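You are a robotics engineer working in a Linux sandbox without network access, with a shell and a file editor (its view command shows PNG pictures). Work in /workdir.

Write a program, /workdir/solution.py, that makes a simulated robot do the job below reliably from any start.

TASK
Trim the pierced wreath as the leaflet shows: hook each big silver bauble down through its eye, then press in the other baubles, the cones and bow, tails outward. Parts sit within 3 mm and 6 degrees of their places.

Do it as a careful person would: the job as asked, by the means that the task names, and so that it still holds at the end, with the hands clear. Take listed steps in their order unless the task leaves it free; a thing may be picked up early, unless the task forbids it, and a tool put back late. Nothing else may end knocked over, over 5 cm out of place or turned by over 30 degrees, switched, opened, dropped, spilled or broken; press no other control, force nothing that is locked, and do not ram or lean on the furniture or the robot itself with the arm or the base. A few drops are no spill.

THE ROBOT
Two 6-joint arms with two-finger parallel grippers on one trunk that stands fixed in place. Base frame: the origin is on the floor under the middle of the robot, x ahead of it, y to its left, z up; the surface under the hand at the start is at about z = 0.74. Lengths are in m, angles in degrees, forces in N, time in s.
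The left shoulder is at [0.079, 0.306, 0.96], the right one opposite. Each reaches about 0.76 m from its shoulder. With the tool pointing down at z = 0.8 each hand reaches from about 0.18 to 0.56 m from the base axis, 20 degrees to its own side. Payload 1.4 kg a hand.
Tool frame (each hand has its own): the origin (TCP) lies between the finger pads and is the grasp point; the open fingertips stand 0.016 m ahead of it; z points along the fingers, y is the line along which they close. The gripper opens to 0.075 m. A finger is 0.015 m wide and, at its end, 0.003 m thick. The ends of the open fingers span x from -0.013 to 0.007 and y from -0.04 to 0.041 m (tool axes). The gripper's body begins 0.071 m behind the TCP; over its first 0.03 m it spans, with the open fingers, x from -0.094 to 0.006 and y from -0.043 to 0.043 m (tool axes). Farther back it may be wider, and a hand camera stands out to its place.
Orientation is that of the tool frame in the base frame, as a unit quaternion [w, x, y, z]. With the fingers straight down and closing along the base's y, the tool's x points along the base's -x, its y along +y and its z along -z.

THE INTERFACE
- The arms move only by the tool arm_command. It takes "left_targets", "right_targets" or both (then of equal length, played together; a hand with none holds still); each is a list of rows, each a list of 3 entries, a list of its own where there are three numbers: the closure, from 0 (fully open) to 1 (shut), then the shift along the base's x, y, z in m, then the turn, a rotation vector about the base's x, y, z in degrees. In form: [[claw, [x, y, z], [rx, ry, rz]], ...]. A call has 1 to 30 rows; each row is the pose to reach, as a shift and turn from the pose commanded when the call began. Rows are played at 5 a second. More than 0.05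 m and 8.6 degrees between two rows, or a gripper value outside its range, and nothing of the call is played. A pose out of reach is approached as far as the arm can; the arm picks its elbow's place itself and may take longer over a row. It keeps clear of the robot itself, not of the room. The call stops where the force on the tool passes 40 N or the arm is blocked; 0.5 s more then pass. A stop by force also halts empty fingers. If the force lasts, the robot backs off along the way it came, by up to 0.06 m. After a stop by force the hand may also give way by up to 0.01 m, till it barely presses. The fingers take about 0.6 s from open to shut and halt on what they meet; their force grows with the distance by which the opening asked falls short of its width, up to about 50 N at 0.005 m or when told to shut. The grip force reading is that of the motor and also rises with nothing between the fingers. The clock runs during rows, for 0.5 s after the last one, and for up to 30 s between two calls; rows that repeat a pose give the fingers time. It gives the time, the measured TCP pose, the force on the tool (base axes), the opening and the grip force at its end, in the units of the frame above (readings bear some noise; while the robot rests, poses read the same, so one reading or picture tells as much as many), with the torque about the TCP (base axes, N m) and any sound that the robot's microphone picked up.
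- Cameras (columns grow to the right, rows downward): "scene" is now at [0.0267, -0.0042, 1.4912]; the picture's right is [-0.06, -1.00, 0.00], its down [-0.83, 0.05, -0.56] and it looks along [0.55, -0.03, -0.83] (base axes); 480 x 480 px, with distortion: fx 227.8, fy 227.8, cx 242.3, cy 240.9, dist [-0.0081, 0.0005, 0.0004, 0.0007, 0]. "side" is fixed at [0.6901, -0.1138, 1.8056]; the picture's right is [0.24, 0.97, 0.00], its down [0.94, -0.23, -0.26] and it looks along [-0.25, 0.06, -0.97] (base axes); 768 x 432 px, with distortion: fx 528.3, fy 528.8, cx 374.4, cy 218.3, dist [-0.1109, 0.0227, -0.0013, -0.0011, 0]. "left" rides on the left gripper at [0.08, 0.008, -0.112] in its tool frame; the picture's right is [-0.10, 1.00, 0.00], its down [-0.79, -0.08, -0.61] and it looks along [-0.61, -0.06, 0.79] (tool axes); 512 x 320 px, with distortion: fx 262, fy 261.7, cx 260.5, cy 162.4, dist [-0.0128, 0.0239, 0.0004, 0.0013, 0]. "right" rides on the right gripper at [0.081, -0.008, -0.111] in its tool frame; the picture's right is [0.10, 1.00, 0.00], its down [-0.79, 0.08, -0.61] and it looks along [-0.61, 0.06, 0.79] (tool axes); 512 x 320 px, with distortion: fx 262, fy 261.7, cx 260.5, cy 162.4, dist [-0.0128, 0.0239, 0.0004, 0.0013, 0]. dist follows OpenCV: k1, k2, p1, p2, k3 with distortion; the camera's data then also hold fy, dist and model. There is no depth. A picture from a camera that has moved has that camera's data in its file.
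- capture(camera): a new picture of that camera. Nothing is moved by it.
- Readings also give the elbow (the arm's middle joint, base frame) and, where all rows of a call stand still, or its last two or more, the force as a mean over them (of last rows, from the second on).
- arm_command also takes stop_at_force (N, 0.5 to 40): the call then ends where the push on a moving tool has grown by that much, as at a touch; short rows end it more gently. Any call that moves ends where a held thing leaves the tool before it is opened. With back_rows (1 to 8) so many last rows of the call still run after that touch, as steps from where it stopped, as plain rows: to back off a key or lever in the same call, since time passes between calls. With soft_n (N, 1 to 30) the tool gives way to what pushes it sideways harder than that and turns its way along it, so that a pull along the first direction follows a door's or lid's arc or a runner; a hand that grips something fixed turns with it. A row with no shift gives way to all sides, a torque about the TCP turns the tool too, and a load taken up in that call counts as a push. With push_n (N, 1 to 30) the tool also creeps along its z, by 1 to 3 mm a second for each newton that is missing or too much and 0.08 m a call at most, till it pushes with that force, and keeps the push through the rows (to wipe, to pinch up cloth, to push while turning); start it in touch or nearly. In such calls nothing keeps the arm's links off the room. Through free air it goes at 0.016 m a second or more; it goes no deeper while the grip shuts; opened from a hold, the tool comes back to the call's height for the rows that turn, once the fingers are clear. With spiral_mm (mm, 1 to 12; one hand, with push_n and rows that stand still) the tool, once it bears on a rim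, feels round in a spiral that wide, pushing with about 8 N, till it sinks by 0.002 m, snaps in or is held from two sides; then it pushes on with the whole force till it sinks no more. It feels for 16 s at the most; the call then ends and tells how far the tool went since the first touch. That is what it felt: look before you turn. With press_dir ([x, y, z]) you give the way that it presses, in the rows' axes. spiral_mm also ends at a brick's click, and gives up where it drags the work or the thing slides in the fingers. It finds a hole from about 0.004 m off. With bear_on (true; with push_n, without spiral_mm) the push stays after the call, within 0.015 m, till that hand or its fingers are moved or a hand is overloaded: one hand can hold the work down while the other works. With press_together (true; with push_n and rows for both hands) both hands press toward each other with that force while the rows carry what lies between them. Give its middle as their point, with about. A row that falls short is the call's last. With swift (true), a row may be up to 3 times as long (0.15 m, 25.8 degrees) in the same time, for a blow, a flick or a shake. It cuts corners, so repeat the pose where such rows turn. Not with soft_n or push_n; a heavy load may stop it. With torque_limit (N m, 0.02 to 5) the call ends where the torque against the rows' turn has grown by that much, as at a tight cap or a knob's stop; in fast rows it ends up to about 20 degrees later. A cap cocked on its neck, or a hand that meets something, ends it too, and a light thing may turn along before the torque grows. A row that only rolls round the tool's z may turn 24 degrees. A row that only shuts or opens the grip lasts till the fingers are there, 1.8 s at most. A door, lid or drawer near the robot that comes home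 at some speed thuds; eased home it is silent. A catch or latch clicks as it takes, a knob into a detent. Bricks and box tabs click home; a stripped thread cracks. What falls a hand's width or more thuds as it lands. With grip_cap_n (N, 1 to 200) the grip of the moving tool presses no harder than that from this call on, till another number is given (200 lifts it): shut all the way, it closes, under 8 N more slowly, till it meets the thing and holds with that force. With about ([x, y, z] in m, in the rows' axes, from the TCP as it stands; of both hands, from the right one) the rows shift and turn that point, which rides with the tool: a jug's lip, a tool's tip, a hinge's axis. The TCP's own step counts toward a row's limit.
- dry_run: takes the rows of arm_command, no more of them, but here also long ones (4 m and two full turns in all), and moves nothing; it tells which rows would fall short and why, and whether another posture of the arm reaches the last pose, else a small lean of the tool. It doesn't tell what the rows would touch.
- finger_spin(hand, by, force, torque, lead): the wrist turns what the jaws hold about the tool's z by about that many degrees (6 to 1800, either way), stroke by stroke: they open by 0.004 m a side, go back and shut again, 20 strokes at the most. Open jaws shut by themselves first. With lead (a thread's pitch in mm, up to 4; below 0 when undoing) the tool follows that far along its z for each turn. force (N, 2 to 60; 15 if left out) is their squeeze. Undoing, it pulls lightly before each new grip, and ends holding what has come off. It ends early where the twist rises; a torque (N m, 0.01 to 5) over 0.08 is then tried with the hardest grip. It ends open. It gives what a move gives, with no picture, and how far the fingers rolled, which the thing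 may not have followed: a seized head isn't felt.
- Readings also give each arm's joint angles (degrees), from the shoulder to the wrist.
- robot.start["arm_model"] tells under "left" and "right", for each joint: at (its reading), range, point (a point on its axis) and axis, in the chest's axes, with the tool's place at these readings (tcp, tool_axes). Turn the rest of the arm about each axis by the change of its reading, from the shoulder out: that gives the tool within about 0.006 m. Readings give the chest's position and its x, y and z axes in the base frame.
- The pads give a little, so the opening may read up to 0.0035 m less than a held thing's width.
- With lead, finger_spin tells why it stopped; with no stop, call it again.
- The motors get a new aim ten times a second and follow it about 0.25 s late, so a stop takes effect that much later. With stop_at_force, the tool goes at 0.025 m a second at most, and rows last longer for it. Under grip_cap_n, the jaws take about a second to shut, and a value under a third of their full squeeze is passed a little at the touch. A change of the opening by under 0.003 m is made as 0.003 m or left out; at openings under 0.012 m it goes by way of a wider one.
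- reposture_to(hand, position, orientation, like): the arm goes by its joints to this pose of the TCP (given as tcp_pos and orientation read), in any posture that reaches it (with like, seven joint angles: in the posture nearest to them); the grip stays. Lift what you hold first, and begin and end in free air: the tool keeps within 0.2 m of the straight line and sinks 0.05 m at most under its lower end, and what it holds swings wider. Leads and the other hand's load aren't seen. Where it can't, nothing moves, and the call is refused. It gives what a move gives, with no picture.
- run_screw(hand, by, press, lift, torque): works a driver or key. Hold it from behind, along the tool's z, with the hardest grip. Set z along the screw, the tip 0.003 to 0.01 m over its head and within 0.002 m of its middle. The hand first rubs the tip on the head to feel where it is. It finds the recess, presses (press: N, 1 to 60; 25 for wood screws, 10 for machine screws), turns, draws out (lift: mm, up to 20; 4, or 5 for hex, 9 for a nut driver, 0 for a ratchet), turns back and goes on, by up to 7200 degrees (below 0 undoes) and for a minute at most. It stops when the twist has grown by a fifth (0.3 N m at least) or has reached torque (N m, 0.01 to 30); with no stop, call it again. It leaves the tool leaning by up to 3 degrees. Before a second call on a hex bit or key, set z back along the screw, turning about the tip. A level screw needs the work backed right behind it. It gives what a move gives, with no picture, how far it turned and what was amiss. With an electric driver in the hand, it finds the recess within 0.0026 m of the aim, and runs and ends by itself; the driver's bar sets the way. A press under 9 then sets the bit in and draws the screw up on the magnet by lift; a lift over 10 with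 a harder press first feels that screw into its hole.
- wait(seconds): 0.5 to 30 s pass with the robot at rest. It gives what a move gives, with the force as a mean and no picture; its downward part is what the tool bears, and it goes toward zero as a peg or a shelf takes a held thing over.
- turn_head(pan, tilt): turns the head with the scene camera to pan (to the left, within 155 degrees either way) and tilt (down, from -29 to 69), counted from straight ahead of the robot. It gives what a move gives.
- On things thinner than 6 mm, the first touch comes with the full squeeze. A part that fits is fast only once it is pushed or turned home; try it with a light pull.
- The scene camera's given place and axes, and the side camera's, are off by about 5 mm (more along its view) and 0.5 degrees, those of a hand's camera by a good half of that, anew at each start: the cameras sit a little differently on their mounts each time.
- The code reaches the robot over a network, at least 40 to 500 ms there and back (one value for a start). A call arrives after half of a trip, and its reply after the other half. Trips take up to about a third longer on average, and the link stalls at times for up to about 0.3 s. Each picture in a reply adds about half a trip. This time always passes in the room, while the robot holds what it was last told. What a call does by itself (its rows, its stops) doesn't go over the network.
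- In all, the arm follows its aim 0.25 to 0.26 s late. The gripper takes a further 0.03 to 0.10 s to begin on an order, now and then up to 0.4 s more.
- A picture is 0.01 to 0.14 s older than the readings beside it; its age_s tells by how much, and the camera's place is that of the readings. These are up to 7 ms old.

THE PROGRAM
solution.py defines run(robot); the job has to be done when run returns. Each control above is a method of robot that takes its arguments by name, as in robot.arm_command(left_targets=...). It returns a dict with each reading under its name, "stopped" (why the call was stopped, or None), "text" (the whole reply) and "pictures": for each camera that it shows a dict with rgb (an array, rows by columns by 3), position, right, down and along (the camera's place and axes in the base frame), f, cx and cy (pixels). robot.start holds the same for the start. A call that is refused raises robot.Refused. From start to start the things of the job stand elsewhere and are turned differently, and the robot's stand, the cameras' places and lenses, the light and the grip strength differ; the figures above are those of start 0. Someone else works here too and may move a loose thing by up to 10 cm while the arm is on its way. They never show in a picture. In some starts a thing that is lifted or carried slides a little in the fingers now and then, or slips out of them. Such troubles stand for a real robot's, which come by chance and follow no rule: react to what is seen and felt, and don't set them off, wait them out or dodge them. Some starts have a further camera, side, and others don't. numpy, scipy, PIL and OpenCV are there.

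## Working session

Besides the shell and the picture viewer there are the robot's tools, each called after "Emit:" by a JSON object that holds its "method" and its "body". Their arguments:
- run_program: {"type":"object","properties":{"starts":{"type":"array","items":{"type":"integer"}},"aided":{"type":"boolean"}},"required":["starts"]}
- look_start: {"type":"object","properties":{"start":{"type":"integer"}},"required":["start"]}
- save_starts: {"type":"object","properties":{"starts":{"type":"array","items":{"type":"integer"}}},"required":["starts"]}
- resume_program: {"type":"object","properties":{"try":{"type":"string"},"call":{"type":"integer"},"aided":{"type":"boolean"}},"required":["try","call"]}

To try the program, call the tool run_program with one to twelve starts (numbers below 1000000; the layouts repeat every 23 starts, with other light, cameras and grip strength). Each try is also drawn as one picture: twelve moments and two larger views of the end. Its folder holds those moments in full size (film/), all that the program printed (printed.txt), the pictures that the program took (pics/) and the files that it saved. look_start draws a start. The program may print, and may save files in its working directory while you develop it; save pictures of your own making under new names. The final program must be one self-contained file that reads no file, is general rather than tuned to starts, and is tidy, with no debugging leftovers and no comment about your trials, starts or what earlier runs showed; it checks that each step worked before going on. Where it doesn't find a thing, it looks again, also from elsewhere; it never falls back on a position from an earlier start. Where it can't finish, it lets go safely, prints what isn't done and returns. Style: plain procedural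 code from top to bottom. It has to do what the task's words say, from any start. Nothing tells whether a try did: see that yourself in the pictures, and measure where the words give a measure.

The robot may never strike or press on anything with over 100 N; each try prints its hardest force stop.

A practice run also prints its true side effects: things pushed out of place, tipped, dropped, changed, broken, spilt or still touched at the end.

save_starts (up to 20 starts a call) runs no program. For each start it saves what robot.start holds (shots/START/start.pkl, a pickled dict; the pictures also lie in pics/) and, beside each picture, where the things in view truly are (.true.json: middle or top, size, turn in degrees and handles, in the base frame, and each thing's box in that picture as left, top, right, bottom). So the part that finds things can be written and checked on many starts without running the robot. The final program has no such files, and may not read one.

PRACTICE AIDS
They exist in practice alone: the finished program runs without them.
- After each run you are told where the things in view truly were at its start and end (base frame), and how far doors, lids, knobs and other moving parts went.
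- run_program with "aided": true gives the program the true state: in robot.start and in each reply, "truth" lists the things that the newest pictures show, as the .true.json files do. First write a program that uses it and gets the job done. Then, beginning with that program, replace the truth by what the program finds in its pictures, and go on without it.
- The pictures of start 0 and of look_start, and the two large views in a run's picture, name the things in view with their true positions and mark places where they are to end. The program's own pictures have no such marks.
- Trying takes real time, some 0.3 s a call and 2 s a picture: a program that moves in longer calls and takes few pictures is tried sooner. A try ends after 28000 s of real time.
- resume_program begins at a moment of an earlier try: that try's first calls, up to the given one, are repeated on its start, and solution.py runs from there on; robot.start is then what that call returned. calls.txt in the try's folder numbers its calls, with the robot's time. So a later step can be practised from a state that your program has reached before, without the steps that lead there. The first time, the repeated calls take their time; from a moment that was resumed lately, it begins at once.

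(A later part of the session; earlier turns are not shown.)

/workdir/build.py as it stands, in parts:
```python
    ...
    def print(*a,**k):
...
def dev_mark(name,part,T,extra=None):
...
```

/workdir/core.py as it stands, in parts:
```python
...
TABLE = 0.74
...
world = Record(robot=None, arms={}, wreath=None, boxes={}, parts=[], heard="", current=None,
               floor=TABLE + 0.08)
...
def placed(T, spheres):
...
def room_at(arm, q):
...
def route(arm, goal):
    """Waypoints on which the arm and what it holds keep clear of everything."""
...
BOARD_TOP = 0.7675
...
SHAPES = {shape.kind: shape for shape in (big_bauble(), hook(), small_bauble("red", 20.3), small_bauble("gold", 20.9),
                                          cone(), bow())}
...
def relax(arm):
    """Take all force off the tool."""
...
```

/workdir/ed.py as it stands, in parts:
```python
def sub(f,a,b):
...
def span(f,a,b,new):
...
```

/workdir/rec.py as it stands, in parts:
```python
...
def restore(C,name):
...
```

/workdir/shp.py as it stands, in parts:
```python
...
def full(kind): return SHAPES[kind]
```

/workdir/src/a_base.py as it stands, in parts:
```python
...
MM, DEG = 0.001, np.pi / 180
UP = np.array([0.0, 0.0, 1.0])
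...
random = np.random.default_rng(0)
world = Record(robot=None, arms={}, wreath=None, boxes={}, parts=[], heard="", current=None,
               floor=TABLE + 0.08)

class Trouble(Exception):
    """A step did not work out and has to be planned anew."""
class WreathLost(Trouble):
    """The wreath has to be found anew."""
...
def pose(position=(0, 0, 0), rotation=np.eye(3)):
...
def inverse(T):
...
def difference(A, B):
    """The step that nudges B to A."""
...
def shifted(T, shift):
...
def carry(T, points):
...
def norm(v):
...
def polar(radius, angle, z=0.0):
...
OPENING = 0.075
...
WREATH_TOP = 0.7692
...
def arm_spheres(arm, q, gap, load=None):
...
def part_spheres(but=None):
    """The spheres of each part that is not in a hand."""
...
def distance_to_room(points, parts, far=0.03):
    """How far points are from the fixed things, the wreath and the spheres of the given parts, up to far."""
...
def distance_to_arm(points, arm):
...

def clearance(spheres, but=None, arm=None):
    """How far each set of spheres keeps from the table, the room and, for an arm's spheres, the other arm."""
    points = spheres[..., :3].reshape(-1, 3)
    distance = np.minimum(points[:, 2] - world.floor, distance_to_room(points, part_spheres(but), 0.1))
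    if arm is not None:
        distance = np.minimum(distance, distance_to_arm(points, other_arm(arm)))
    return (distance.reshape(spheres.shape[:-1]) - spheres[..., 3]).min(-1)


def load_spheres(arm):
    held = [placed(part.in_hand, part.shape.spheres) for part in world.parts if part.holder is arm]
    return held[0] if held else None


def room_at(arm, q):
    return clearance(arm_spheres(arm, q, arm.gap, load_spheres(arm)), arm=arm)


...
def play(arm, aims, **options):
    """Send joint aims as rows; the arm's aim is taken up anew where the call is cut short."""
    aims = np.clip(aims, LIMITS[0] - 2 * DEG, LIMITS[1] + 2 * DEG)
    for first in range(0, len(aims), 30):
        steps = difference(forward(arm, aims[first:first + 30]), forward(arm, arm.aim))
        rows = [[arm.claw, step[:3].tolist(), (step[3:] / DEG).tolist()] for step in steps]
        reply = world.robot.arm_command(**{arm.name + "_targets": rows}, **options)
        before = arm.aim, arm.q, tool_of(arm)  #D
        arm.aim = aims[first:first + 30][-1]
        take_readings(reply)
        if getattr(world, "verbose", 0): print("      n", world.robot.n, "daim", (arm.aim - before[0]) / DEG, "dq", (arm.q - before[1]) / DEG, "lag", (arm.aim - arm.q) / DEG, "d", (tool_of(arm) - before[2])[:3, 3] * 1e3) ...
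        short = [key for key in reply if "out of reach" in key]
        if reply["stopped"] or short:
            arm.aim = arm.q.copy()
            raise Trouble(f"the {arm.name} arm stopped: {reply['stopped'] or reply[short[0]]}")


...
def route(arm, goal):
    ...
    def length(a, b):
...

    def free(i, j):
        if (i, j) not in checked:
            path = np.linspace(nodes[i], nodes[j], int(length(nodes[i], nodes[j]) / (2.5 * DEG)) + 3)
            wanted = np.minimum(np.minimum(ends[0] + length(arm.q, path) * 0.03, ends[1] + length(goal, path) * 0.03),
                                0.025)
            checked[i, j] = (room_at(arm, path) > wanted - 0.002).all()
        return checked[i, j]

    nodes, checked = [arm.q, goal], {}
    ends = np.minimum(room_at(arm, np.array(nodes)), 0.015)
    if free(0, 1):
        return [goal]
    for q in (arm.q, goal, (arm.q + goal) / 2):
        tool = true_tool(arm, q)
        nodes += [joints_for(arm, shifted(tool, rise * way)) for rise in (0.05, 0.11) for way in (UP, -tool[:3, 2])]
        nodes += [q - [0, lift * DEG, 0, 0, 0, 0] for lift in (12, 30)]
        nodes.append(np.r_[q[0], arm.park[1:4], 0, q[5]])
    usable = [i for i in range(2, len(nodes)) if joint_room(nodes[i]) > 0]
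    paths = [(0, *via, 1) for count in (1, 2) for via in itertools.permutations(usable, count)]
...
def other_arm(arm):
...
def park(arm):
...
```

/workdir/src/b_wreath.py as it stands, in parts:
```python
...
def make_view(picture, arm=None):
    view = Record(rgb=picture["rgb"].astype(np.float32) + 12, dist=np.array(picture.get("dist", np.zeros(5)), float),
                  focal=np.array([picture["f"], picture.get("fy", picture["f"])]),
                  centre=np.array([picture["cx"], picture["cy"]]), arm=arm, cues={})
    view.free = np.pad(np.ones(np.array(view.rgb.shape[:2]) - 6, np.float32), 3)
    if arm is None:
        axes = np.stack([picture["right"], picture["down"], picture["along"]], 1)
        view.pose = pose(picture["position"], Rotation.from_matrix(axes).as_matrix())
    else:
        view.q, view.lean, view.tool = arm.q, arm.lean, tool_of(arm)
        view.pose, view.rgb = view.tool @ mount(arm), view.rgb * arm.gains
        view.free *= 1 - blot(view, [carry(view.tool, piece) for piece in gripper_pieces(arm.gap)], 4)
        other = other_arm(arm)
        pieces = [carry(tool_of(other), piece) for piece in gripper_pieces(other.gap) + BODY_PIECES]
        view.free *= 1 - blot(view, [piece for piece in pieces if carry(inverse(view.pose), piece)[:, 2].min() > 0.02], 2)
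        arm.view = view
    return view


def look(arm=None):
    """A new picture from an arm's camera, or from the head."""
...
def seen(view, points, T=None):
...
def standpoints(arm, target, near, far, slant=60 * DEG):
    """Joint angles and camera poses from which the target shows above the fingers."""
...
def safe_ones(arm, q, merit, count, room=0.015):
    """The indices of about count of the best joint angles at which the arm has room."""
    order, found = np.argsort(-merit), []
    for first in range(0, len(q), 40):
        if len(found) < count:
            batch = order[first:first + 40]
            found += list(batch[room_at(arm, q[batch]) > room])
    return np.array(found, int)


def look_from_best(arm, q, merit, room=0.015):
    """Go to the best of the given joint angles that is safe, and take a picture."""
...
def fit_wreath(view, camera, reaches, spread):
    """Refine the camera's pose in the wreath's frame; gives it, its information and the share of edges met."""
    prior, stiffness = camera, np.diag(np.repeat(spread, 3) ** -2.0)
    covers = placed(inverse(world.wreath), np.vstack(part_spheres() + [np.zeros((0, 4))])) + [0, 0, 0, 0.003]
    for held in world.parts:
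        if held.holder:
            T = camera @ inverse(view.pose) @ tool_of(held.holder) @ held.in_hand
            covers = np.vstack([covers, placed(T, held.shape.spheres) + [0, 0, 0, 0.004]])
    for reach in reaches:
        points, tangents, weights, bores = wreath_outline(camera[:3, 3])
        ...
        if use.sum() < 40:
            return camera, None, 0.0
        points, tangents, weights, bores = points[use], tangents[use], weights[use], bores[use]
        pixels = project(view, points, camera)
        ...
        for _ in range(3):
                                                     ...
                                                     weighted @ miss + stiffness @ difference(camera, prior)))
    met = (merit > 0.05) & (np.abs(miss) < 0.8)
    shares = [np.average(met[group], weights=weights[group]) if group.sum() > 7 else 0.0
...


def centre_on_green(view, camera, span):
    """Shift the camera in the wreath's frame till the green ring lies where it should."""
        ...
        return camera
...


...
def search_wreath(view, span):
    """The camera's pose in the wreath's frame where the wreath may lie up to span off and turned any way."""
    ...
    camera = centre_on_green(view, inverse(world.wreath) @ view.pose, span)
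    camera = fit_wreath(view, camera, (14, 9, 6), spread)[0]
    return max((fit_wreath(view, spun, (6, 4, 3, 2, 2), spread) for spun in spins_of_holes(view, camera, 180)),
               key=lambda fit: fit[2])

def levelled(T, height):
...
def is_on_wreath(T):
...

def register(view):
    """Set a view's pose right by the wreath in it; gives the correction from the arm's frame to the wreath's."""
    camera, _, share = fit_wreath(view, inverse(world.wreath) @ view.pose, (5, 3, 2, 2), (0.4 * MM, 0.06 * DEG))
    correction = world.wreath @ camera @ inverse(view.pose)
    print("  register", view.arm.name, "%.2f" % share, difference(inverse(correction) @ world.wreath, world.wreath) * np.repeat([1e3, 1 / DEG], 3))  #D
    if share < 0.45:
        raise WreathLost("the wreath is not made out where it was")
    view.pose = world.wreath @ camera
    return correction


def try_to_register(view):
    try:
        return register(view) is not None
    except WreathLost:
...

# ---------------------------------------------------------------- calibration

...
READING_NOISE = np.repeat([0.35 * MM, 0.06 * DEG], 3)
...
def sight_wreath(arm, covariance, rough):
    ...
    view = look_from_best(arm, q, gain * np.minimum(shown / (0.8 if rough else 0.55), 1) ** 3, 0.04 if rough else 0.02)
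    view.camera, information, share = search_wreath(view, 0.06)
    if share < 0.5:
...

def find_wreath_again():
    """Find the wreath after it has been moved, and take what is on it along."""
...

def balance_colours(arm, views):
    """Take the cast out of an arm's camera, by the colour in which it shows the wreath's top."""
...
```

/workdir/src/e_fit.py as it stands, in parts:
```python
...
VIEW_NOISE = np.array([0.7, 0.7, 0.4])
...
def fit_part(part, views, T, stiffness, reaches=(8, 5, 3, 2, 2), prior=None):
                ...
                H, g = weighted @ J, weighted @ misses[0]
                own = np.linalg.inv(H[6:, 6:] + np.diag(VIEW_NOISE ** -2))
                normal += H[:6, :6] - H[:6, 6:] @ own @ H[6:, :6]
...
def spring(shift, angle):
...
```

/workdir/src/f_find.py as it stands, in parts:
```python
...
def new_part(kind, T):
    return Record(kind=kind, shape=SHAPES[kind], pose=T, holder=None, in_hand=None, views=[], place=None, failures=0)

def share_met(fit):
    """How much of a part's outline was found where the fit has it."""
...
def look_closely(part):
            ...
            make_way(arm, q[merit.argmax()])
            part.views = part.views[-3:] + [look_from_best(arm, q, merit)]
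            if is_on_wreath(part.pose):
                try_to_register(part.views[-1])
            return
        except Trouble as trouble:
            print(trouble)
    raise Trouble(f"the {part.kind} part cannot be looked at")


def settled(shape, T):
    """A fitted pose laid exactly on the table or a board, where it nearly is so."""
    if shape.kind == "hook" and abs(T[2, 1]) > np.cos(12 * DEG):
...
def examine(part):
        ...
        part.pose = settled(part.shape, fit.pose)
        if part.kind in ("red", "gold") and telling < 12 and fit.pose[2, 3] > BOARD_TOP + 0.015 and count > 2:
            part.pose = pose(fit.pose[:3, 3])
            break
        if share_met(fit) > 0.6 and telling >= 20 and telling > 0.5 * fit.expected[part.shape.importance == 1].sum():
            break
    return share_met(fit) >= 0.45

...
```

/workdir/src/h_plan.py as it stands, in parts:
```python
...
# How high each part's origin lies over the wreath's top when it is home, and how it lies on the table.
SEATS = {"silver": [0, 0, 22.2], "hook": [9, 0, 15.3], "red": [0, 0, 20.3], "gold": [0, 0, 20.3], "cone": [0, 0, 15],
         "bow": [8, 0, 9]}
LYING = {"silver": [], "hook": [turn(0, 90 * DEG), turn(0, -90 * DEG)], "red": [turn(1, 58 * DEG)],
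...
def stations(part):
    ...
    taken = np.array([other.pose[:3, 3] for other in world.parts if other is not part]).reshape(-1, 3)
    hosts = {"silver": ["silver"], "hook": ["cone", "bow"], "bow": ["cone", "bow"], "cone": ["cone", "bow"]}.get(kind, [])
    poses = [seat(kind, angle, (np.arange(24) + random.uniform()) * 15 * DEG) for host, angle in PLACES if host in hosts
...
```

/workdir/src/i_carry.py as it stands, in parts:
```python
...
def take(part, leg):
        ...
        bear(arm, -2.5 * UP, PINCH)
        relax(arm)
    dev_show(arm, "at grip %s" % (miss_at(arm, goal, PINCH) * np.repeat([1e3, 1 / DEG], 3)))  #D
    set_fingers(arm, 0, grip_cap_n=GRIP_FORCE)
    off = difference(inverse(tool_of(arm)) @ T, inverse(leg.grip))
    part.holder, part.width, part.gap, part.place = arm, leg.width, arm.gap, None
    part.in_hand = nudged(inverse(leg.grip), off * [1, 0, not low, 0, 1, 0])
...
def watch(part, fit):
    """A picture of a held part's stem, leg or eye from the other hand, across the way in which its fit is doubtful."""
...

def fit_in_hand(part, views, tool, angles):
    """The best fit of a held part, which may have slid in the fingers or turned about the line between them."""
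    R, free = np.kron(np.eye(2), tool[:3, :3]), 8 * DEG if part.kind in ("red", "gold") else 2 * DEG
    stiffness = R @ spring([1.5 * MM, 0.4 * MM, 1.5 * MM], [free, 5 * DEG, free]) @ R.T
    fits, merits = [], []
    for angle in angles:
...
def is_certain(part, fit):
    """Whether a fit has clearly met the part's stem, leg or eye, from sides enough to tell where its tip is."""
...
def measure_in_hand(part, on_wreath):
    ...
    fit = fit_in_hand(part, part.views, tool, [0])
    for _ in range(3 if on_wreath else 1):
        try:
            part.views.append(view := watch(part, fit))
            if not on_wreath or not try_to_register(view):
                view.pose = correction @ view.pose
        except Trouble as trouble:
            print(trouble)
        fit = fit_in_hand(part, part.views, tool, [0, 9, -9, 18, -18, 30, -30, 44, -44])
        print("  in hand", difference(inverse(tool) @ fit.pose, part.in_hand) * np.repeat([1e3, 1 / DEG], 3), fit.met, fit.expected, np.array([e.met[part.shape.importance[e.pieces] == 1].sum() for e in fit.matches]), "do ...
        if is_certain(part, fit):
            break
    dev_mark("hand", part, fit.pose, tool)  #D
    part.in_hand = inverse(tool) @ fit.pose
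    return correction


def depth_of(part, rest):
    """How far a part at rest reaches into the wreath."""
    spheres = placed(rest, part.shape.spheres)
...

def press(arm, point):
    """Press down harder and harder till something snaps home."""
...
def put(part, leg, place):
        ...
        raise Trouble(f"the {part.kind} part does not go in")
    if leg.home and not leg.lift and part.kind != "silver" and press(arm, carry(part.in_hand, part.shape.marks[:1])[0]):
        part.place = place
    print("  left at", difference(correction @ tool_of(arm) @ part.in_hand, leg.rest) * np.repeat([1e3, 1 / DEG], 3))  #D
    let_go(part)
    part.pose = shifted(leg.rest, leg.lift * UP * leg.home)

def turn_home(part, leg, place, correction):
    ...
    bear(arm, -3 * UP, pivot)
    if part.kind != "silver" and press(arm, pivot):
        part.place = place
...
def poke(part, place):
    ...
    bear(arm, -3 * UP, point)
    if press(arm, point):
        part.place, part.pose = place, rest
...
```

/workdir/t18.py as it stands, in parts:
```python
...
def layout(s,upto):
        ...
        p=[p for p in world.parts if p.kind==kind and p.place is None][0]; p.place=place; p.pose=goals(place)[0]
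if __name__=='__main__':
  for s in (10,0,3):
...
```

View /workdir/v/b.png

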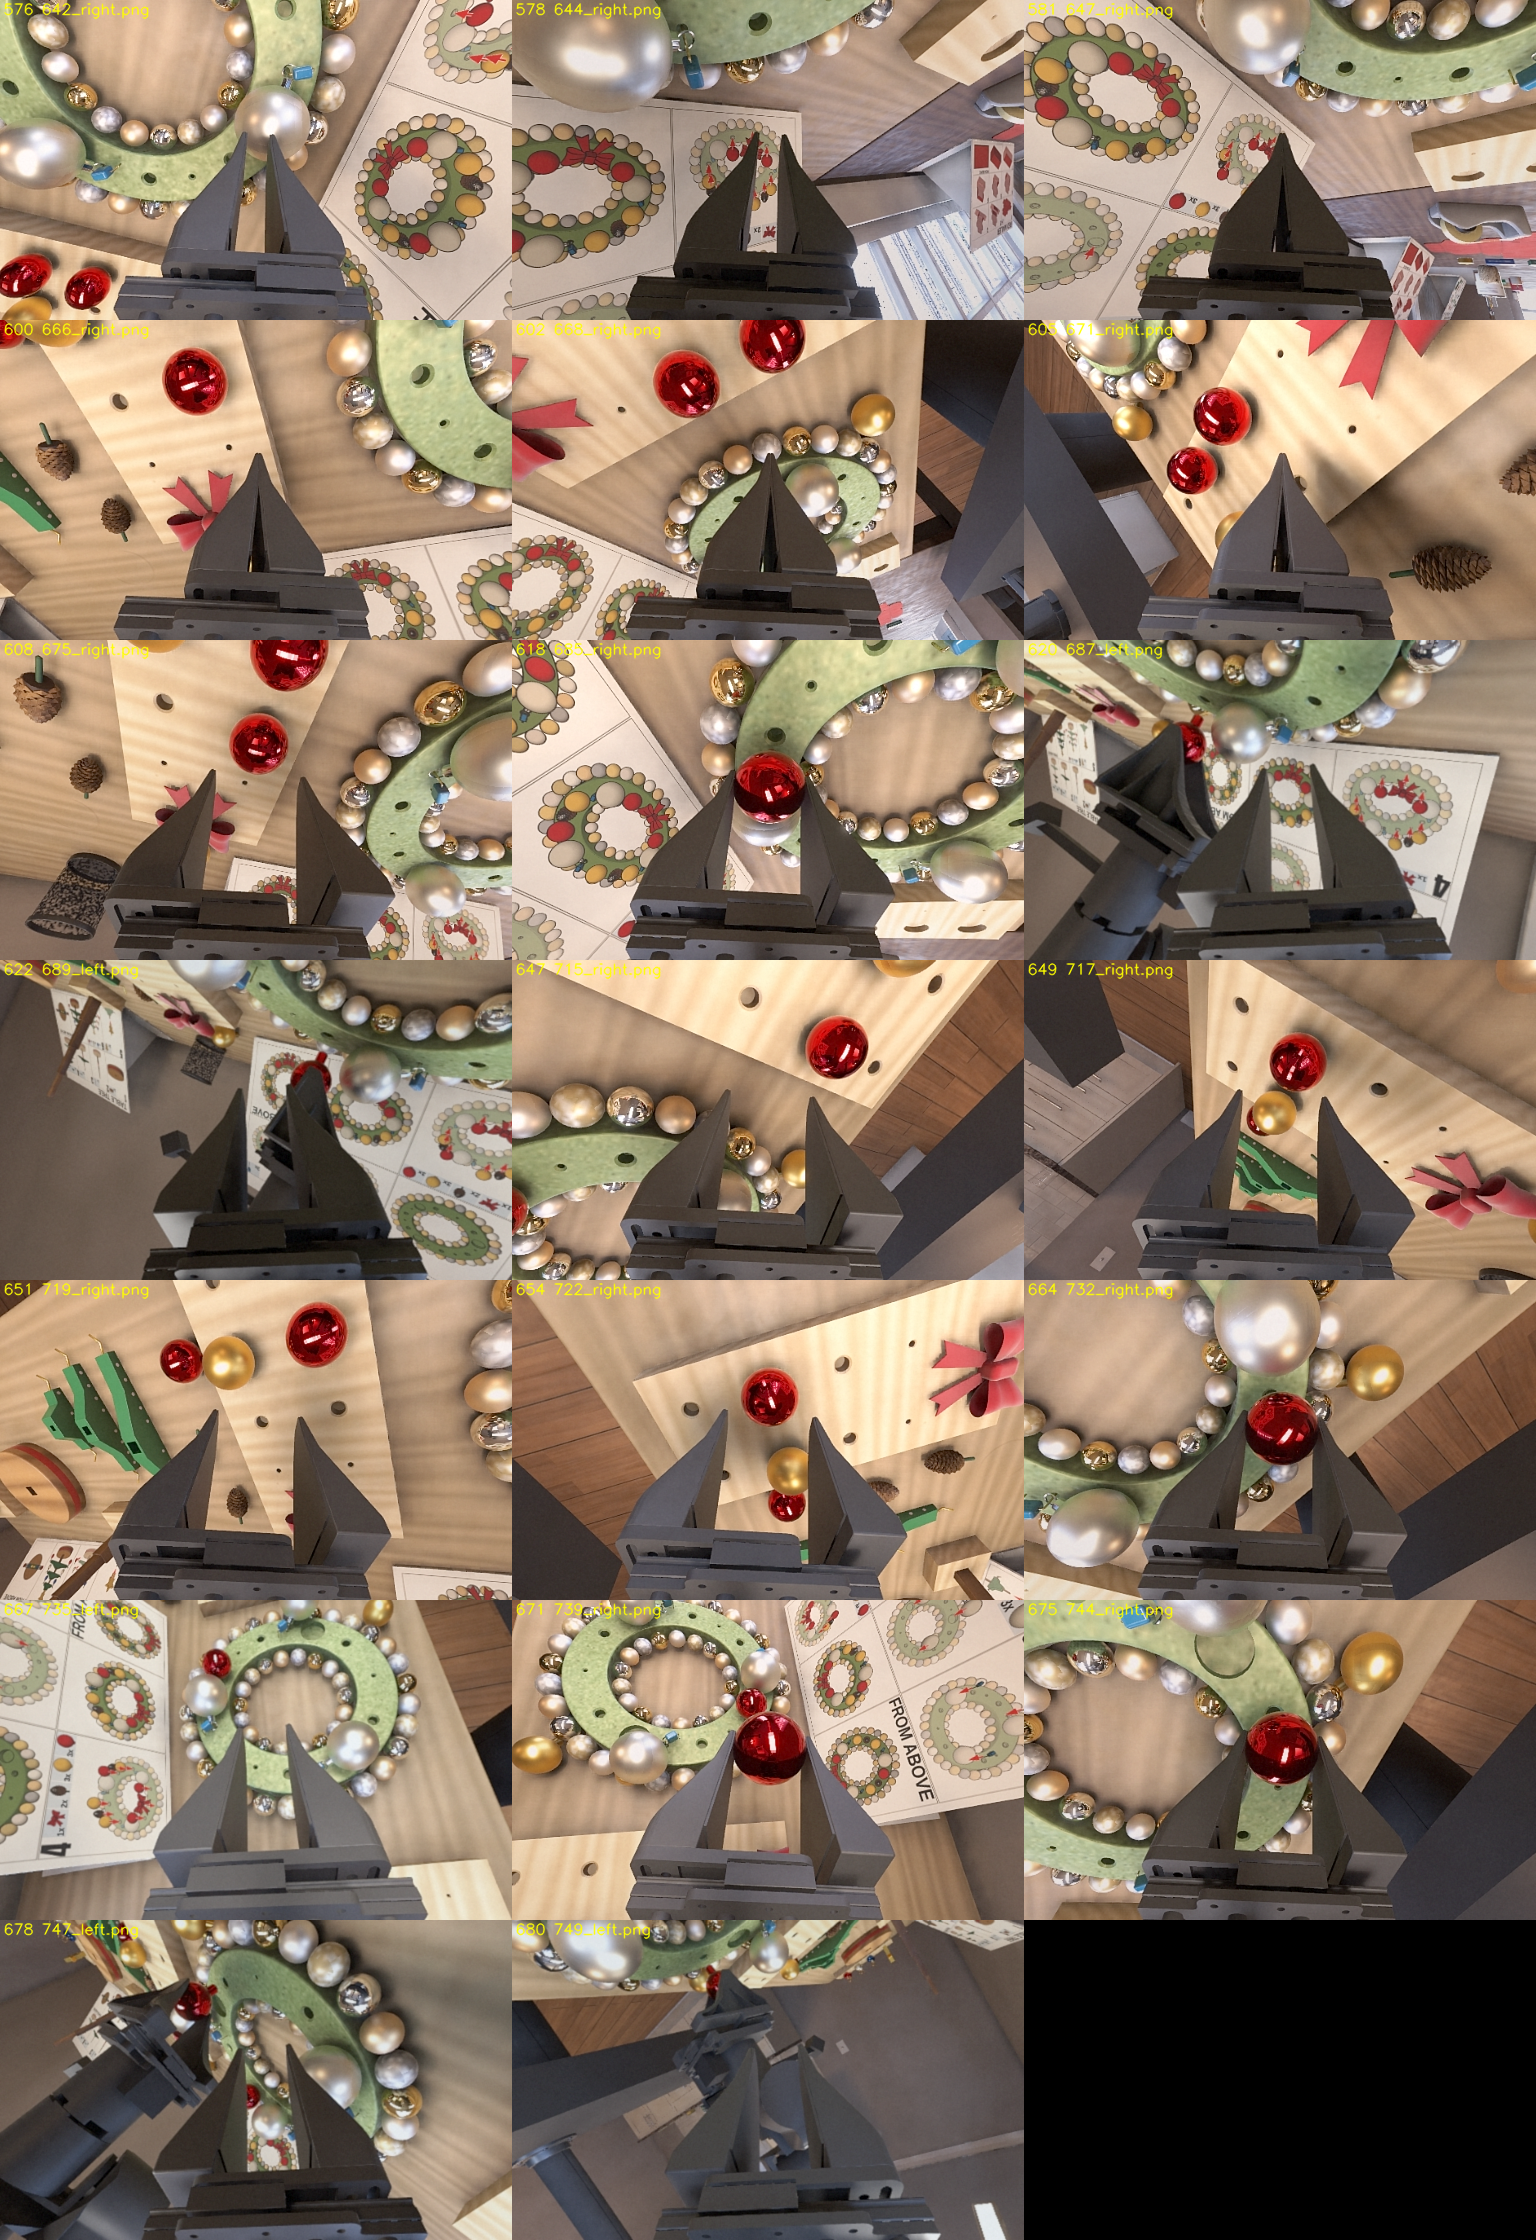

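```bash
cd /workdir; cat > t33.py <<'E'
import os; os.environ['QUIET']='1'
import sys; sys.path.insert(0,'/workdir')
import core as C, rec
from core import *
import builtins; P=builtins.print
for f in ('d_0680_hand_red','d_0860_hand_gold'):
    rec.restore(C,'runs/036_start10/%s.pkl'%f); arm=world.arms['right']; l=world.arms['left']; l.q=l.park
    world.floor=TABLE+.07; W=route(arm,arm.park); world.floor=TABLE
    P(f,len(W),room_at(arm,np.linspace(arm.q,W[0],24))*1e3)
E
python3 t33.py; grep -n "" runs/036_start10/log.txt | sed -n '/STEP place 13 n 1026/,$p' | cut -c1-230
```

```text
d_0680_hand_red 1 [ 7.92 -2.61 -4.55  7.98 28.31 45.   45.   45.   45.   45.   45.   45.   45.   45.   45.   45.   45.   45.   45.   45.   45.   45.   45.   45.  ]
d_0860_hand_gold 1 [10.41  7.62 -4.5  18.56 45.   45.   45.   45.   45.   45.   45.   45.   45.   45.   45.   45.   45.   45.   45.   45.   45.   45.   45.   45.  ]
286:STEP place 13 n 1026 t 2063
287:  examine cone [455.92 -86.05 752.28] z [ 0.42  0.85 -0.31] [124.  47.] [151.  47.] ('TRUE', [0.455, -0.089, 0.755], 166.0, 108)
288:  off [-61.96 -65.97 -30.46 -97.09  47.33  -0.  ] False
289:  plan cost 7.05 rounds 65 edges 317503 legs [('L', 4, 24, -1000, 1.6), ('L', 4, 25, 0, 1.6), ('L', 26, 43, -1000, 1.7), ('L', 26, 47, 9, 2.2)]
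290:  before the grip [-0.14 -1.05 -0.07  0.03  0.03 -0.04] [65. 28.] [77. 28.]
291:   at grip [ 0.03 -0.17  1.62  0.04  0.    0.07] t=2105 n=1044 tool [ 442.13 -104.34  771.09] F [ 1.5 -2.8 -3. ] gap 13.7 []
292:   closed on 4.2 t=2107 n=1045 tool [ 443.34 -104.07  771.26] F [ 1.9 -2.8 -0.1] gap 3.0 []
293:  in hand [ 0.77 -0.2   1.96 -0.37 -1.58 -0.04] [108.   0.] [125.   0.] [0 0] doubt [0.38 0.74] ('TRUE', [0.343, 0.228, 0.794], 10.0, 89)
294:   above [-0.19  0.17 -0.43  0.05 -1.08  0.31] t=2129 n=1055 tool [339.05 248.42 796.66] F [ 0.6 -0.8 -4.2] gap 3.0 []
295:   sunk [-0.99 -0.07 -0.81  0.07 -0.99  0.26] stays 0.8 t=2134 n=1058 tool [336.85 248.63 792.28] F [-3.8 -1.3  3.6] gap 3.0 []
296:   bears [-0.95  0.07 -0.65  0.14 -1.02  0.27] t=2135 n=1059 tool [336.81 248.51 792.13] F [-1.9 -1.4  1. ] gap 3.0 []
297:  left at [ 0.79 -0.1   0.63 -0.14  1.02 -0.27]
298:STEP place 13 n 1064 t 2143
299:  examine cone [347.91 222.7  780.96] z [ 0.17 -0.99  0.  ] [102.  63.] [152.  63.] ('TRUE', [0.346, 0.229, 0.781], 10.0, 90)
300:  off [-169.97  242.78   -3.7    88.64   15.38    0.  ] False
301:  plan cost 5.09 rounds 15 edges 317222 legs [('L', 26, 35, -1000, 1.9), ('L', 26, 55, 9, 3.2)]
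302:  before the grip [-0.47  0.36 -0.07  0.01  0.03  0.36] [72. 28.] [73. 28.]
303:   at grip [-0.67  0.84 -1.53 -0.69 -1.01 -0.69] t=2172 n=1077 tool [349.75 216.99 789.61] F [-0.3 -1.1 -2.8] gap 35.0 []
304:   closed on 26.5 t=2174 n=1078 tool [349.79 217.   789.76] F [ 0.8 -0.7 -0.2] gap 25.7 []
305:  register left 0.50 [ 0.24  0.49 -0.8   0.06  0.02  0.03]
306:  register right 0.56 [-0.13 -0.18 -0.04  0.    0.03 -0.01]
307:  in hand [ 0.39 -0.2  -0.67 -0.18  1.13  0.1 ] [28. 10.] [43. 17.] [ 0 10] doubt [0.72 0.88] ('TRUE', [0.516, -0.014, 0.813], 58.0, 1)
308:  register right 0.37 [-0.97  1.54 -0.32  0.07  0.03  0.07]
309:  in hand [ 1.86  0.17 -1.48 -1.    0.34  1.51] [36. 29.] [56. 37.] [ 0 11 18] doubt [0.49 0.76] ('TRUE', [0.516, -0.014, 0.812], 58.0, 1)
310:   above [ 0.06  0.37  0.03  0.52 -0.08 -0.42] t=2202 n=1090 tool [513.48 -16.09 813.83] F [-2.4  1.2  3.1] gap 25.7 []
311:   sunk [ 0.35  0.04  2.23  0.4  -0.27 -0.43] stays 0.8 t=2206 n=1093 tool [512.25 -15.12 807.05] F [-4.2  3.4  3.3] gap 25.7 []
312:   bears 2.0 [-3.09  2.22 -7.49  0.97  0.64 -0.41] t=2210 n=1095 tool [515.03 -16.88 806.83] F [0.1 0.4 2.8] gap 25.7 []
313:   bears 4.0 [-0.63  0.74  6.84  0.48 -0.08 -0.39] t=2214 n=1097 tool [513.1  -15.75 792.61] F [ 0.  -0.6  5.2] gap 25.7 []
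314:  left at [ 0.68 -0.45  2.16 -0.48  0.08  0.39]
315:STEP place 13 n 1102 t 2223
316:  register left 0.59 [ 0.55 -0.23 -0.49  0.02 -0.04  0.03]
317:  register left 0.31 [ 0.05 -0.18  0.3  -0.02 -0.01 -0.01]
318:  examine cone [519.35 -22.45 786.95] z [-0.01  0.01  1.  ] [60.  0.] [138.   0.] ('TRUE', [0.52, -0.019, 0.781], 59.0, 0)
319:  register left 0.00 [ 0. -0. -0. -0.  0.  0.]
320:  examine cone [519.57 -22.64 787.04] z [-0.03  0.03  1.  ] [123.   0.] [219.   0.] ('TRUE', [0.52, -0.019, 0.781], 59.0, 0)
321:  register right 0.00 [ 0. -0. -0.  0.  0. -0.]
322:  examine cone [519.79 -22.83 785.87] z [-0.    0.02  1.  ] [175.   0.] [285.   0.] ('TRUE', [0.52, -0.019, 0.781], 59.0, 0)
323:  register right 0.58 [-0.3   0.11  0.26 -0.    0.04 -0.03]
324:  examine cone [519.81 -22.68 786.04] z [-0.01  0.01  1.  ] [178.   0.] [278.   0.] ('TRUE', [0.52, -0.019, 0.781], 59.0, 0)
325:  off [ 1.93 -2.6   1.84 -0.69 -0.81  0.  ] True
326:  register right 0.44 [ 1.04  0.25 -0.43  0.01 -0.08 -0.02]
327:the wreath is not made out where it was
328:  wreath again 0.7304147465437789 [ 439.74 -100.14]
329:STEP place 13 n 1124 t 2275
330:  register left 0.29 [ 0.11 -0.21 -0.23 -0.01 -0.01  0.01]
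331:  register left 0.00 [-0.2   0.14 -0.22  0.01  0.02 -0.  ]
332:  examine cone [520.21 -22.31 786.24] z [-0.03 -0.    1.  ] [117.   0.] [130.   0.] ('TRUE', [0.52, -0.019, 0.781], 59.0, 0)
333:  register left 0.66 [ 0.11  0.13 -0.5   0.03 -0.01  0.01]
334:  examine cone [520.09 -22.3  786.39] z [-0.05  0.01  1.  ] [150.   0.] [206.   0.] ('TRUE', [0.52, -0.019, 0.781], 59.0, 0)
335:  register left 0.51 [ 1.12 -0.13  0.29 -0.02 -0.04  0.08]
336:  examine cone [520.23 -22.35 786.59] z [-0.04  0.01  1.  ] [201.   0.] [267.   0.] ('TRUE', [0.52, -0.019, 0.781], 59.0, 0)
337:  register right 0.73 [-0.36 -0.14  0.13 -0.01  0.04  0.01]
338:  examine cone [520.41 -22.64 785.84] z [-0.01  0.    1.  ] [167.   0.] [259.   0.] ('TRUE', [0.52, -0.019, 0.781], 59.0, 0)
339:  off [ 0.41 -0.61  1.64 -0.26 -0.65 -0.  ] True
340:  register right 0.69 [ 0.12  0.97 -0.29  0.07 -0.01 -0.01]
341:  before the grip [-1.06 -0.33 -0.02  0.    0.06  0.  ] [30.  0.] [38.  0.]
342:   poke from [-1.64 -0.57 -4.4  -0.08  0.88 -0.08] t=2321 n=1142 tool [520.61 -21.26 829.69] F [0.4 0.9 2.6] gap 9.4 []
343:STEP place 14 n 1148 t 2332
344:  examine bow [ 515.75 -356.52  779.39] z [0.01 0.   1.  ] [20.  0. 82. 62. 56. 89. 62. 64.] [ 20.   0.  97.  67.  59. 114.  73.  71.] ('TRUE', [0.51, -0.352, 0.77], -90.0, 0)
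345:  off [ 193.71 -279.77    1.19   -0.16    0.58   11.1 ] False
346:  plan cost 2.02 rounds 1 edges 58533 legs [('R', 20, 3, -1000, 1.0), ('R', 20, 3, 0, 1.0)]
347:  before the grip [ 0.12  0.55 -0.18 -0.24 -0.16 -0.03] [ 9.  0. 43. 36. 31. 30. 33. 12.] [ 9.  0. 59. 37. 33. 34. 34. 13.]
348:   at grip [-0.41  0.22  0.83 -0.19 -0.57  0.14] t=2348 n=1157 tool [ 524.47 -356.08  792.47] F [-6.5  0.1  1.3] gap 28.9 ['snap']
349:   closed on 19.5 t=2349 n=1158 tool [ 524.5  -355.92  792.24] F [-9.   0.1  0.8] gap 19.1 ['snap']
350:  register right 0.82 [ 0.96 -0.4   0.38 -0.01 -0.08 -0.04]
351:  register left 0.58 [-1.25 -1.05  0.18 -0.04  0.03 -0.13]
352:  in hand [-0.67  0.29  0.56  0.07 -0.06 -0.03] [ 0.  5. 42. 46. 41. 31. 40. 13.] [ 0. 16. 68. 56. 56. 40. 52. 20.] [139  79] doubt [0.3 0.5] ('TRUE', [0.312, -0.073, 0.806], -101.0, 1)
353:   above [ 0.1   0.39  0.16  0.4  -0.15  0.44] t=2371 n=1169 tool [332.34 -78.15 818.19] F [-0.6 -0.4 -0.7] gap 19.1 []
354:   sunk [ 0.53  0.99  2.17  0.63 -0.35  0.36] stays 0.8 t=2376 n=1172 tool [330.74 -79.86 811.66] F [-2.3 -2.   2.5] gap 19.1 []
355:   bears 2.0 [ 1.23  0.72 -3.45  1.08 -1.13  0.51] t=2380 n=1174 tool [330.64 -79.25 795.58] F [-0.9  0.6  4. ] gap 19.1 []
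356:   press 8 t=2381 n=1175 tool [329.87 -79.23 793.3 ] F [ 1.2  3.  11.5] gap 19.1 ['snap']
357:  left at [-1.06  0.35  1.82 -0.82  1.15 -0.49]
```

```bash
cd /workdir; cat > e1.py <<'E'
from ed import *
# route: floor and things are kept apart
span('a_base.py','def clearance(','def load_spheres(','''def margins(spheres, arm):
    """How far each set of an arm's spheres keeps from the floor set for it, and from the room and the other arm."""
    points = spheres[..., :3].reshape(-1, 3)
    around = np.minimum(distance_to_room(points, part_spheres(), 0.1), distance_to_arm(points, other_arm(arm)))
    return (np.reshape([points[:, 2] - world.floor, around], (2,) + spheres.shape[:-1]) - spheres[..., 3]).min(-1)


''')
sub('a_base.py','''    return clearance(arm_spheres(arm, q, arm.gap, load_spheres(arm)), arm=arm)
''','''    return margins(arm_spheres(arm, q, arm.gap, load_spheres(arm)), arm)
''')
span('a_base.py','    def free(i, j):','    if free(0, 1):','''    def free(i, j):
        if (i, j) not in checked:
            path = np.linspace(nodes[i], nodes[j], int(length(nodes[i], nodes[j]) / (1.5 * DEG)) + 3)
            wanted = (ends + slopes * np.array([length(arm.q, path), length(goal, path)])).min(1)
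            checked[i, j] = (room_at(arm, path) > np.minimum(wanted, 0.025) - 0.002).all()
        return checked[i, j]

    nodes, checked = [arm.q, goal], {}
    ends = np.minimum(room_at(arm, np.array(nodes)), 0.015)[..., None]
    slopes = 0.03 + 2 * np.maximum(-ends, 0)
''')
sub('b_wreath.py','batch[room_at(arm, q[batch]) > room]','batch[room_at(arm, q[batch]).min(0) > room]')
sub('b_wreath.py','        if len(found) < count:\n','        if len(found) < count * (1 - first / 800) or not found:\n')
sub('a_base.py','''        reply = world.robot.arm_command(**{arm.name + "_targets": rows}, **options)
''','''        try:
            reply = world.robot.arm_command(**{arm.name + "_targets": rows}, **options)
        except world.robot.Refused as refusal:
            raise Trouble(f"the {arm.name} arm refused a move: {refusal}") from refusal
''')
sub('a_base.py','''current=None,
               floor=TABLE + 0.08)''','''current=None,
               floor=TABLE + 0.08, wreath_sure=False)''')
# wreath registration with three outcomes
sub('b_wreath.py','''    """Refine the camera's pose in the wreath's frame; gives it, its information and the share of edges met."""''','''    """Refine the camera's pose in the wreath's frame, and tell what share of the rims and of the holes is met."""''')
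sub('b_wreath.py','            return camera, None, 0.0\n','            return Record(camera=camera, information=None, shares=np.zeros(2), counts=np.zeros(2))\n')
span('b_wreath.py','    met = (merit > 0.05) & (np.abs(miss) < 0.8)','def centre_on_green','''    met, groups = (merit > 0.05) & (np.abs(miss) < 0.8), np.array([bores > 0.05, bores < 0.05])
    return Record(camera=camera, information=information, shares=groups @ (met * weights) / (groups @ weights + 2),
                  counts=groups.sum(1))


''')
sub('b_wreath.py','fit_wreath(view, camera, (14, 9, 6), spread)[0]','fit_wreath(view, camera, (14, 9, 6), spread).camera')
sub('b_wreath.py','key=lambda fit: fit[2])','key=lambda fit: fit.shares.min())')
span('b_wreath.py','def register(view):','# ---------------------------------------------------------------- calibration','''def register(view):
    """Set a view's pose right by the wreath, if it shows enough of that; gives the correction that this takes."""
    fit = fit_wreath(view, inverse(world.wreath) @ view.pose, (5, 3, 2, 2), (0.4 * MM, 0.06 * DEG))
    correction = world.wreath @ fit.camera @ inverse(view.pose)
    print("  register", view.arm.name, fit.shares, fit.counts, difference(inverse(correction) @ world.wreath, world.wreath) * np.repeat([1e3, 1 / DEG], 3))  #D
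    if ((fit.shares < [0.4, 0.22]) & (fit.counts > 50)).any() and not world.wreath_sure:
        raise WreathLost("the wreath is not where it was")
    view.registered = (fit.shares > [0.55, 0.38]).all()
    view.slack = 1 if view.registered else 3
    view.pose = world.wreath @ fit.camera if view.registered else view.pose
    return correction if view.registered else np.eye(4)


''')
sub('b_wreath.py','arm=arm, cues={})','arm=arm, cues={}, registered=False, slack=1)')
span('b_wreath.py','    view.camera, information, share = search_wreath(view, 0.06)','    return view\n\n\ndef surprise','''    fit = search_wreath(view, 0.06)
    if fit.shares.min() < 0.48:
        return None
    view.camera = fit.camera
    view.weight = np.linalg.inv(2 * np.linalg.inv(fit.information + np.eye(6)) + np.diag(READING_NOISE ** 2))
''')
span('b_wreath.py','def find_wreath_again():','def balance_colours','''def look_at_wreath(arm, near=0.3, far=0.42):
    """A picture of the whole wreath from above."""
    park(other_arm(arm))
    q, cameras = (column[:200] for column in standpoints(arm, world.wreath[:3, 3], near, far, 40 * DEG))
    ring = carry(world.wreath, polar(near / 2, np.arange(0, 360, 10) * DEG))
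    return look_from_best(arm, q, 4 * np.array([seen(arm.view, ring, camera).mean() for camera in cameras]), 0.03)


def find_wreath_again():
    """Find the wreath after it may have been moved, and take what is on it along."""
    world.floor = TABLE + 0.07
    try:
        for arm in sorted(world.arms.values(), key=lambda arm: load_spheres(arm) is not None) * 4:
            view = look_at_wreath(arm)
            fit = search_wreath(view, 0.13)
            print("  wreath again", fit.shares, levelled(view.pose @ inverse(fit.camera), WREATH_TOP)[:2, 3] * 1e3, world.wreath[:2, 3] * 1e3)  #D
            if fit.shares.min() > 0.45:
                move = levelled(view.pose @ inverse(fit.camera), WREATH_TOP) @ inverse(world.wreath)
                for part in world.parts:
                    part.pose = move @ part.pose if is_on_wreath(part.pose) else part.pose
                agreed = norm(difference(move @ world.wreath, world.wreath) * [1, 1, 1, 0, 0, 0.1]) < 0.002
                world.wreath = move @ world.wreath
                if agreed:
                    return
    finally:
        world.floor, world.wreath_sure = TABLE, True


''')
sub('e_fit.py','np.diag(VIEW_NOISE ** -2))','np.diag((VIEW_NOISE * [edges.view.slack, edges.view.slack, 1]) ** -2))')
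span('f_find.py','''            part.views = part.views[-3:] + [look_from_best''','def settled(','''            part.views = part.views[-3:] + [look_from_best(arm, q, merit)]
        except Trouble as trouble:
            print(trouble)
            continue
        if is_on_wreath(part.pose):
            register(part.views[-1])
        return
    raise Trouble(f"the {part.kind} part cannot be looked at")


''')
sub('f_find.py','''        if part.kind in ("red", "gold") and telling < 12 and fit.pose[2, 3] > BOARD_TOP + 0.015 and count > 2:
            part.pose = pose(fit.pose[:3, 3])
            break
''','''        if part.kind in ("red", "gold") and telling < 12 and fit.pose[2, 3] > BOARD_TOP + 0.015 and count > 2:
            part.pose = pose(fit.pose[:3, 3])
            break
        if part.kind == "cone" and share_met(fit) > 0.55 and fit.pose[2, 2] > 0.95 and not fit.expected[1]:
            break
''')
sub('h_plan.py','''    hosts = {"silver": ["silver"], "hook": ["cone", "bow"], "bow": ["cone", "bow"], "cone": ["cone", "bow"]}.get(kind, [])''','''    hosts = {"silver": ["silver"], "hook": ["cone", "bow"]}.get(kind, [])''')
sub('h_plan.py','''"cone": [0, 0, 15],
         "bow": [8, 0, 9]}''','''"cone": [0, 0, 15.5],
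         "bow": [8, 0, 10]}''')
span('i_carry.py','def fit_in_hand(','    fits, merits = [], []','''def fit_in_hand(part, views, tool, angles):
    """The best fit of a held part, which may have slid in the fingers or turned about the line between them."""
    R, free = np.kron(np.eye(2), tool[:3, :3]), 8 * DEG if part.kind in ("red", "gold") else 2 * DEG
    stiffness = R @ spring([1.5 * MM, 0.4 * MM * views[0].slack, 1.5 * MM], [free, 5 * DEG, free]) @ R.T
''')
span('i_carry.py','''    for _ in range(3 if on_wreath else 1):''','''        fit = fit_in_hand(part, part.views, tool, [0, 9,''','''    for _ in range(3 if on_wreath else 1):
        try:
            part.views.append(view := watch(part, fit))
        except Trouble as trouble:
            print(trouble)
            continue
        view.slack = 2
        if on_wreath:
            register(view)
''')
sub('i_carry.py','''        if is_certain(part, fit):
            break
    dev_mark("hand", part, fit.pose, tool)  #D
''','''        if is_certain(part, fit):
            break
    dev_mark("hand", part, fit.pose, tool)  #D
    if on_wreath and not world.wreath_sure and not any(view.registered for view in part.views):
        raise WreathLost("the wreath is not made out")
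    if share_met(fit) < 0.3:
        part.gap = OPENING
        raise Trouble(f"the {part.kind} part is not seen in the fingers")
''')
sub('i_carry.py','''    if leg.home and not leg.lift and part.kind != "silver" and press(arm, carry(part.in_hand, part.shape.marks[:1])[0]):
        part.place = place
''','''    if leg.home and not leg.lift and part.kind != "silver":
        press(part, arm, carry(part.in_hand, part.shape.marks[:1])[0])
    if leg.home and "snap" in world.heard:
        part.place = place
''')
sub('i_carry.py','part.pose = shifted(leg.rest, leg.lift * UP * leg.home)','part.pose = shifted(leg.rest, leg.lift * UP * (leg.home and part.place is None))')
sub('i_carry.py','def press(arm, point):','def press(part, arm, point):')
sub('i_carry.py','''    relax(arm)
    return "snap" in world.heard''','''    relax(arm)
    part.pressed = True
    return "snap" in world.heard''')
sub('i_carry.py','press(arm, pivot)','press(part, arm, pivot)'); sub('i_carry.py','if press(arm, point)','if press(part, arm, point)')
sub('i_carry.py','part.holder, part.width, part.gap, part.place = arm, leg.width, arm.gap, None','part.holder, part.width, part.gap, part.place, part.pressed = arm, leg.width, arm.gap, None, False')
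sub('f_find.py','''    return Record(kind=kind, shape=SHAPES[kind], pose=T, holder=None, in_hand=None, views=[], place=None, failures=0)''','''    return Record(kind=kind, shape=SHAPES[kind], pose=T, holder=None, in_hand=None, views=[], place=None, pressed=False,
                  failures=0)''')
E
python3 e1.py && python3 build.py && grep -n "clearance\|try_to_register" src/*.py; cat ed.py; time QUIET= python3 t8.py $(seq -s, 0 22) silver,hook,red,gold,cone,bow > v/cover.txt; grep -c . v/cover.txt; grep "no plan" v/cover.txt | cut -c1-150
```

```text
def sub(f,a,b):
    f='/workdir/src/'+f; s=open(f).read(); assert s.count(a)==1,(f,a,s.count(a)); open(f,'w').write(s.replace(a,b))
def span(f,a,b,new):
    f='/workdir/src/'+f; s=open(f).read(); i=s.index(a); j=s.index(b,i+1) if b else len(s); open(f,'w').write(s[:i]+new+s[j:])
345
0 13 cone [ 0.66 -0.21]  no plan 3 at start 0 24 at goal 5072 5322 grips 2978 edges 230598
0 14 bow [ 0.61 -0.29]  no plan 0 at start 0 0 at goal 89 89 grips 244 edges 33901
1 7 red [ 0.48 -0.12]  no plan 5 at start 90 104 at goal 10151 10510 grips 1933 edges 137156
3 3 hook [0.35 0.21]  no plan 3 at start 68 223 at goal 0 42 grips 2171 edges 208982
3 11 gold [ 0.74 -0.25]  no plan 0 at start 10 10 at goal 7090 7090 grips 1926 edges 171456
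5 9 gold [ 0.28 -0.37]  no plan 13 at start 0 97 at goal 4439 5061 grips 1938 edges 157761
6 4 hook [0.76 0.41]  no plan 1 at start 0 1 at goal 314 382 grips 2144 edges 181994
7 7 red [ 0.37 -0.22]  no plan 7 at start 167 189 at goal 9720 10159 grips 1912 edges 205663
8 7 red [ 0.69 -0.25]  no plan 4 at start 0 8 at goal 9131 9430 grips 1949 edges 136100
8 12 cone [ 0.6  -0.17]  no plan 4 at start 0 35 at goal 4265 4611 grips 2962 edges 227201
8 14 bow [ 0.62 -0.26]  no plan 0 at start 0 0 at goal 100 100 grips 259 edges 27066
9 12 cone [ 0.46 -0.12]  no plan 11 at start 0 100 at goal 18658 19583 grips 2954 edges 255997
11 5 hook [0.73 0.33]  no plan 0 at start 0 0 at goal 62 62 grips 2159 edges 193690
11 7 red [ 0.76 -0.25]  no plan 7 at start 0 15 at goal 8797 9252 grips 1909 edges 158550
11 13 cone [ 0.74 -0.31]  no plan 2 at start 0 7 at goal 5638 5827 grips 2954 edges 209135
11 14 bow [ 0.61 -0.29]  no plan 0 at start 0 0 at goal 100 100 grips 253 edges 31902
13 4 hook [ 0.18 -0.09]  no plan 1 at start 0 12 at goal 1054 1071 grips 2133 edges 260954
13 12 cone [ 0.19 -0.39]  no plan 8 at start 0 33 at goal 18244 18969 grips 2936 edges 211179
14 14 bow [ 0.62 -0.15]  no plan 0 at start 0 0 at goal 111 111 grips 256 edges 36337
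16 12 cone [ 0.29 -0.4 ]  no plan 7 at start 0 68 at goal 19336 19954 grips 2949 edges 228172
17 14 bow [ 0.65 -0.3 ]  no plan 0 at start 0 0 at goal 133 133 grips 266 edges 39749
19 12 cone [ 0.73 -0.3 ]  no plan 5 at start 0 35 at goal 2975 3351 grips 2965 edges 209077
19 14 bow [ 0.72 -0.21]  no plan 0 at start 0 0 at goal 111 111 grips 257 edges 31379
20 8 red [ 0.5  -0.08]  no plan 0 at start 131 131 at goal 7524 7524 grips 1910 edges 177688
21 5 hook [0.35 0.15]  no plan 119 at start 93 323 at goal 6 89 grips 2147 edges 214983
21 14 bow [ 0.7  -0.44]  no plan 0 at start 0 0 at goal 115 115 grips 264 edges 35007
real	6m10.642s
user	8m36.299s
sys	0m33.311s
```

```bash
cd /workdir; cat > t34.py <<'E'
from t18 import *
CASES=[(0,13),(0,14),(1,7),(3,3),(3,11),(5,9),(6,4),(7,7),(8,7),(8,12),(8,14),(9,12),(11,5),(11,7),(11,13),(11,14),(13,4),(13,12),(14,14),(16,12),(17,14),(19,12),(19,14),(20,8),(21,5),(21,14)]
def case(s,place):
    layout(s,place); return [p for p in world.parts if p.kind==PLACES[place][0] and p.place is None][0]
def draw(p,half=.11,k=1.4):
    n=int(2*half*1e3*k); im=np.full((n,n,3),200,np.uint8); c=p.pose[:3,3]
    px=lambda P:np.round(np.stack([n/2-(P[...,1]-c[1])*1e3*k,n/2-(P[...,0]-c[0])*1e3*k],-1)).astype(np.int32)
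    for name,(T,h) in [*world.boxes.items(),('trunk',TRUNK)]:
        pts=px(carry(T,np.array(list(itertools.product((-1,1),repeat=3)))*h)); cv2.polylines(im,[cv2.convexHull(pts)],True,(120,80,0),1)
    for r in (.0735,.1535): cv2.circle(im,tuple(px(world.wreath[:3,3])),int(r*1e3*k),(0,130,0),1)
    for o in world.parts:
        for s in placed(o.pose,o.shape.spheres): cv2.circle(im,tuple(px(s[:3])),max(1,int(s[3]*1e3*k)),(255,0,0) if o is p else (0,0,0),1)
    return im
if __name__=='__main__':
    ims=[]
    for s,place in CASES:
        p=case(s,place); im=draw(p); d=min(norm(p.pose[:2,3]-a.shoulder[:2]) for a in world.arms.values())
        cv2.putText(im,'%d/%d %s d%.3f z%.0f t%.0f'%(s,place,p.kind,d,p.pose[2,3]*1e3,np.arccos(p.pose[2,2])/DEG),(3,14),0,.5,(0,0,160),1,cv2.LINE_AA); ims.append(np.pad(im,((1,1),(1,1),(0,0))))
    while len(ims)%6: ims.append(ims[0]*0)
    cv2.imwrite('v/a.png',np.vstack([np.hstack(ims[i:i+6]) for i in range(0,len(ims),6)])[...,::-1])
E
python3 t34.py; grep -l "layouts.pkl" *.py
```

```text
t15.py
t18.py
t9.py
```

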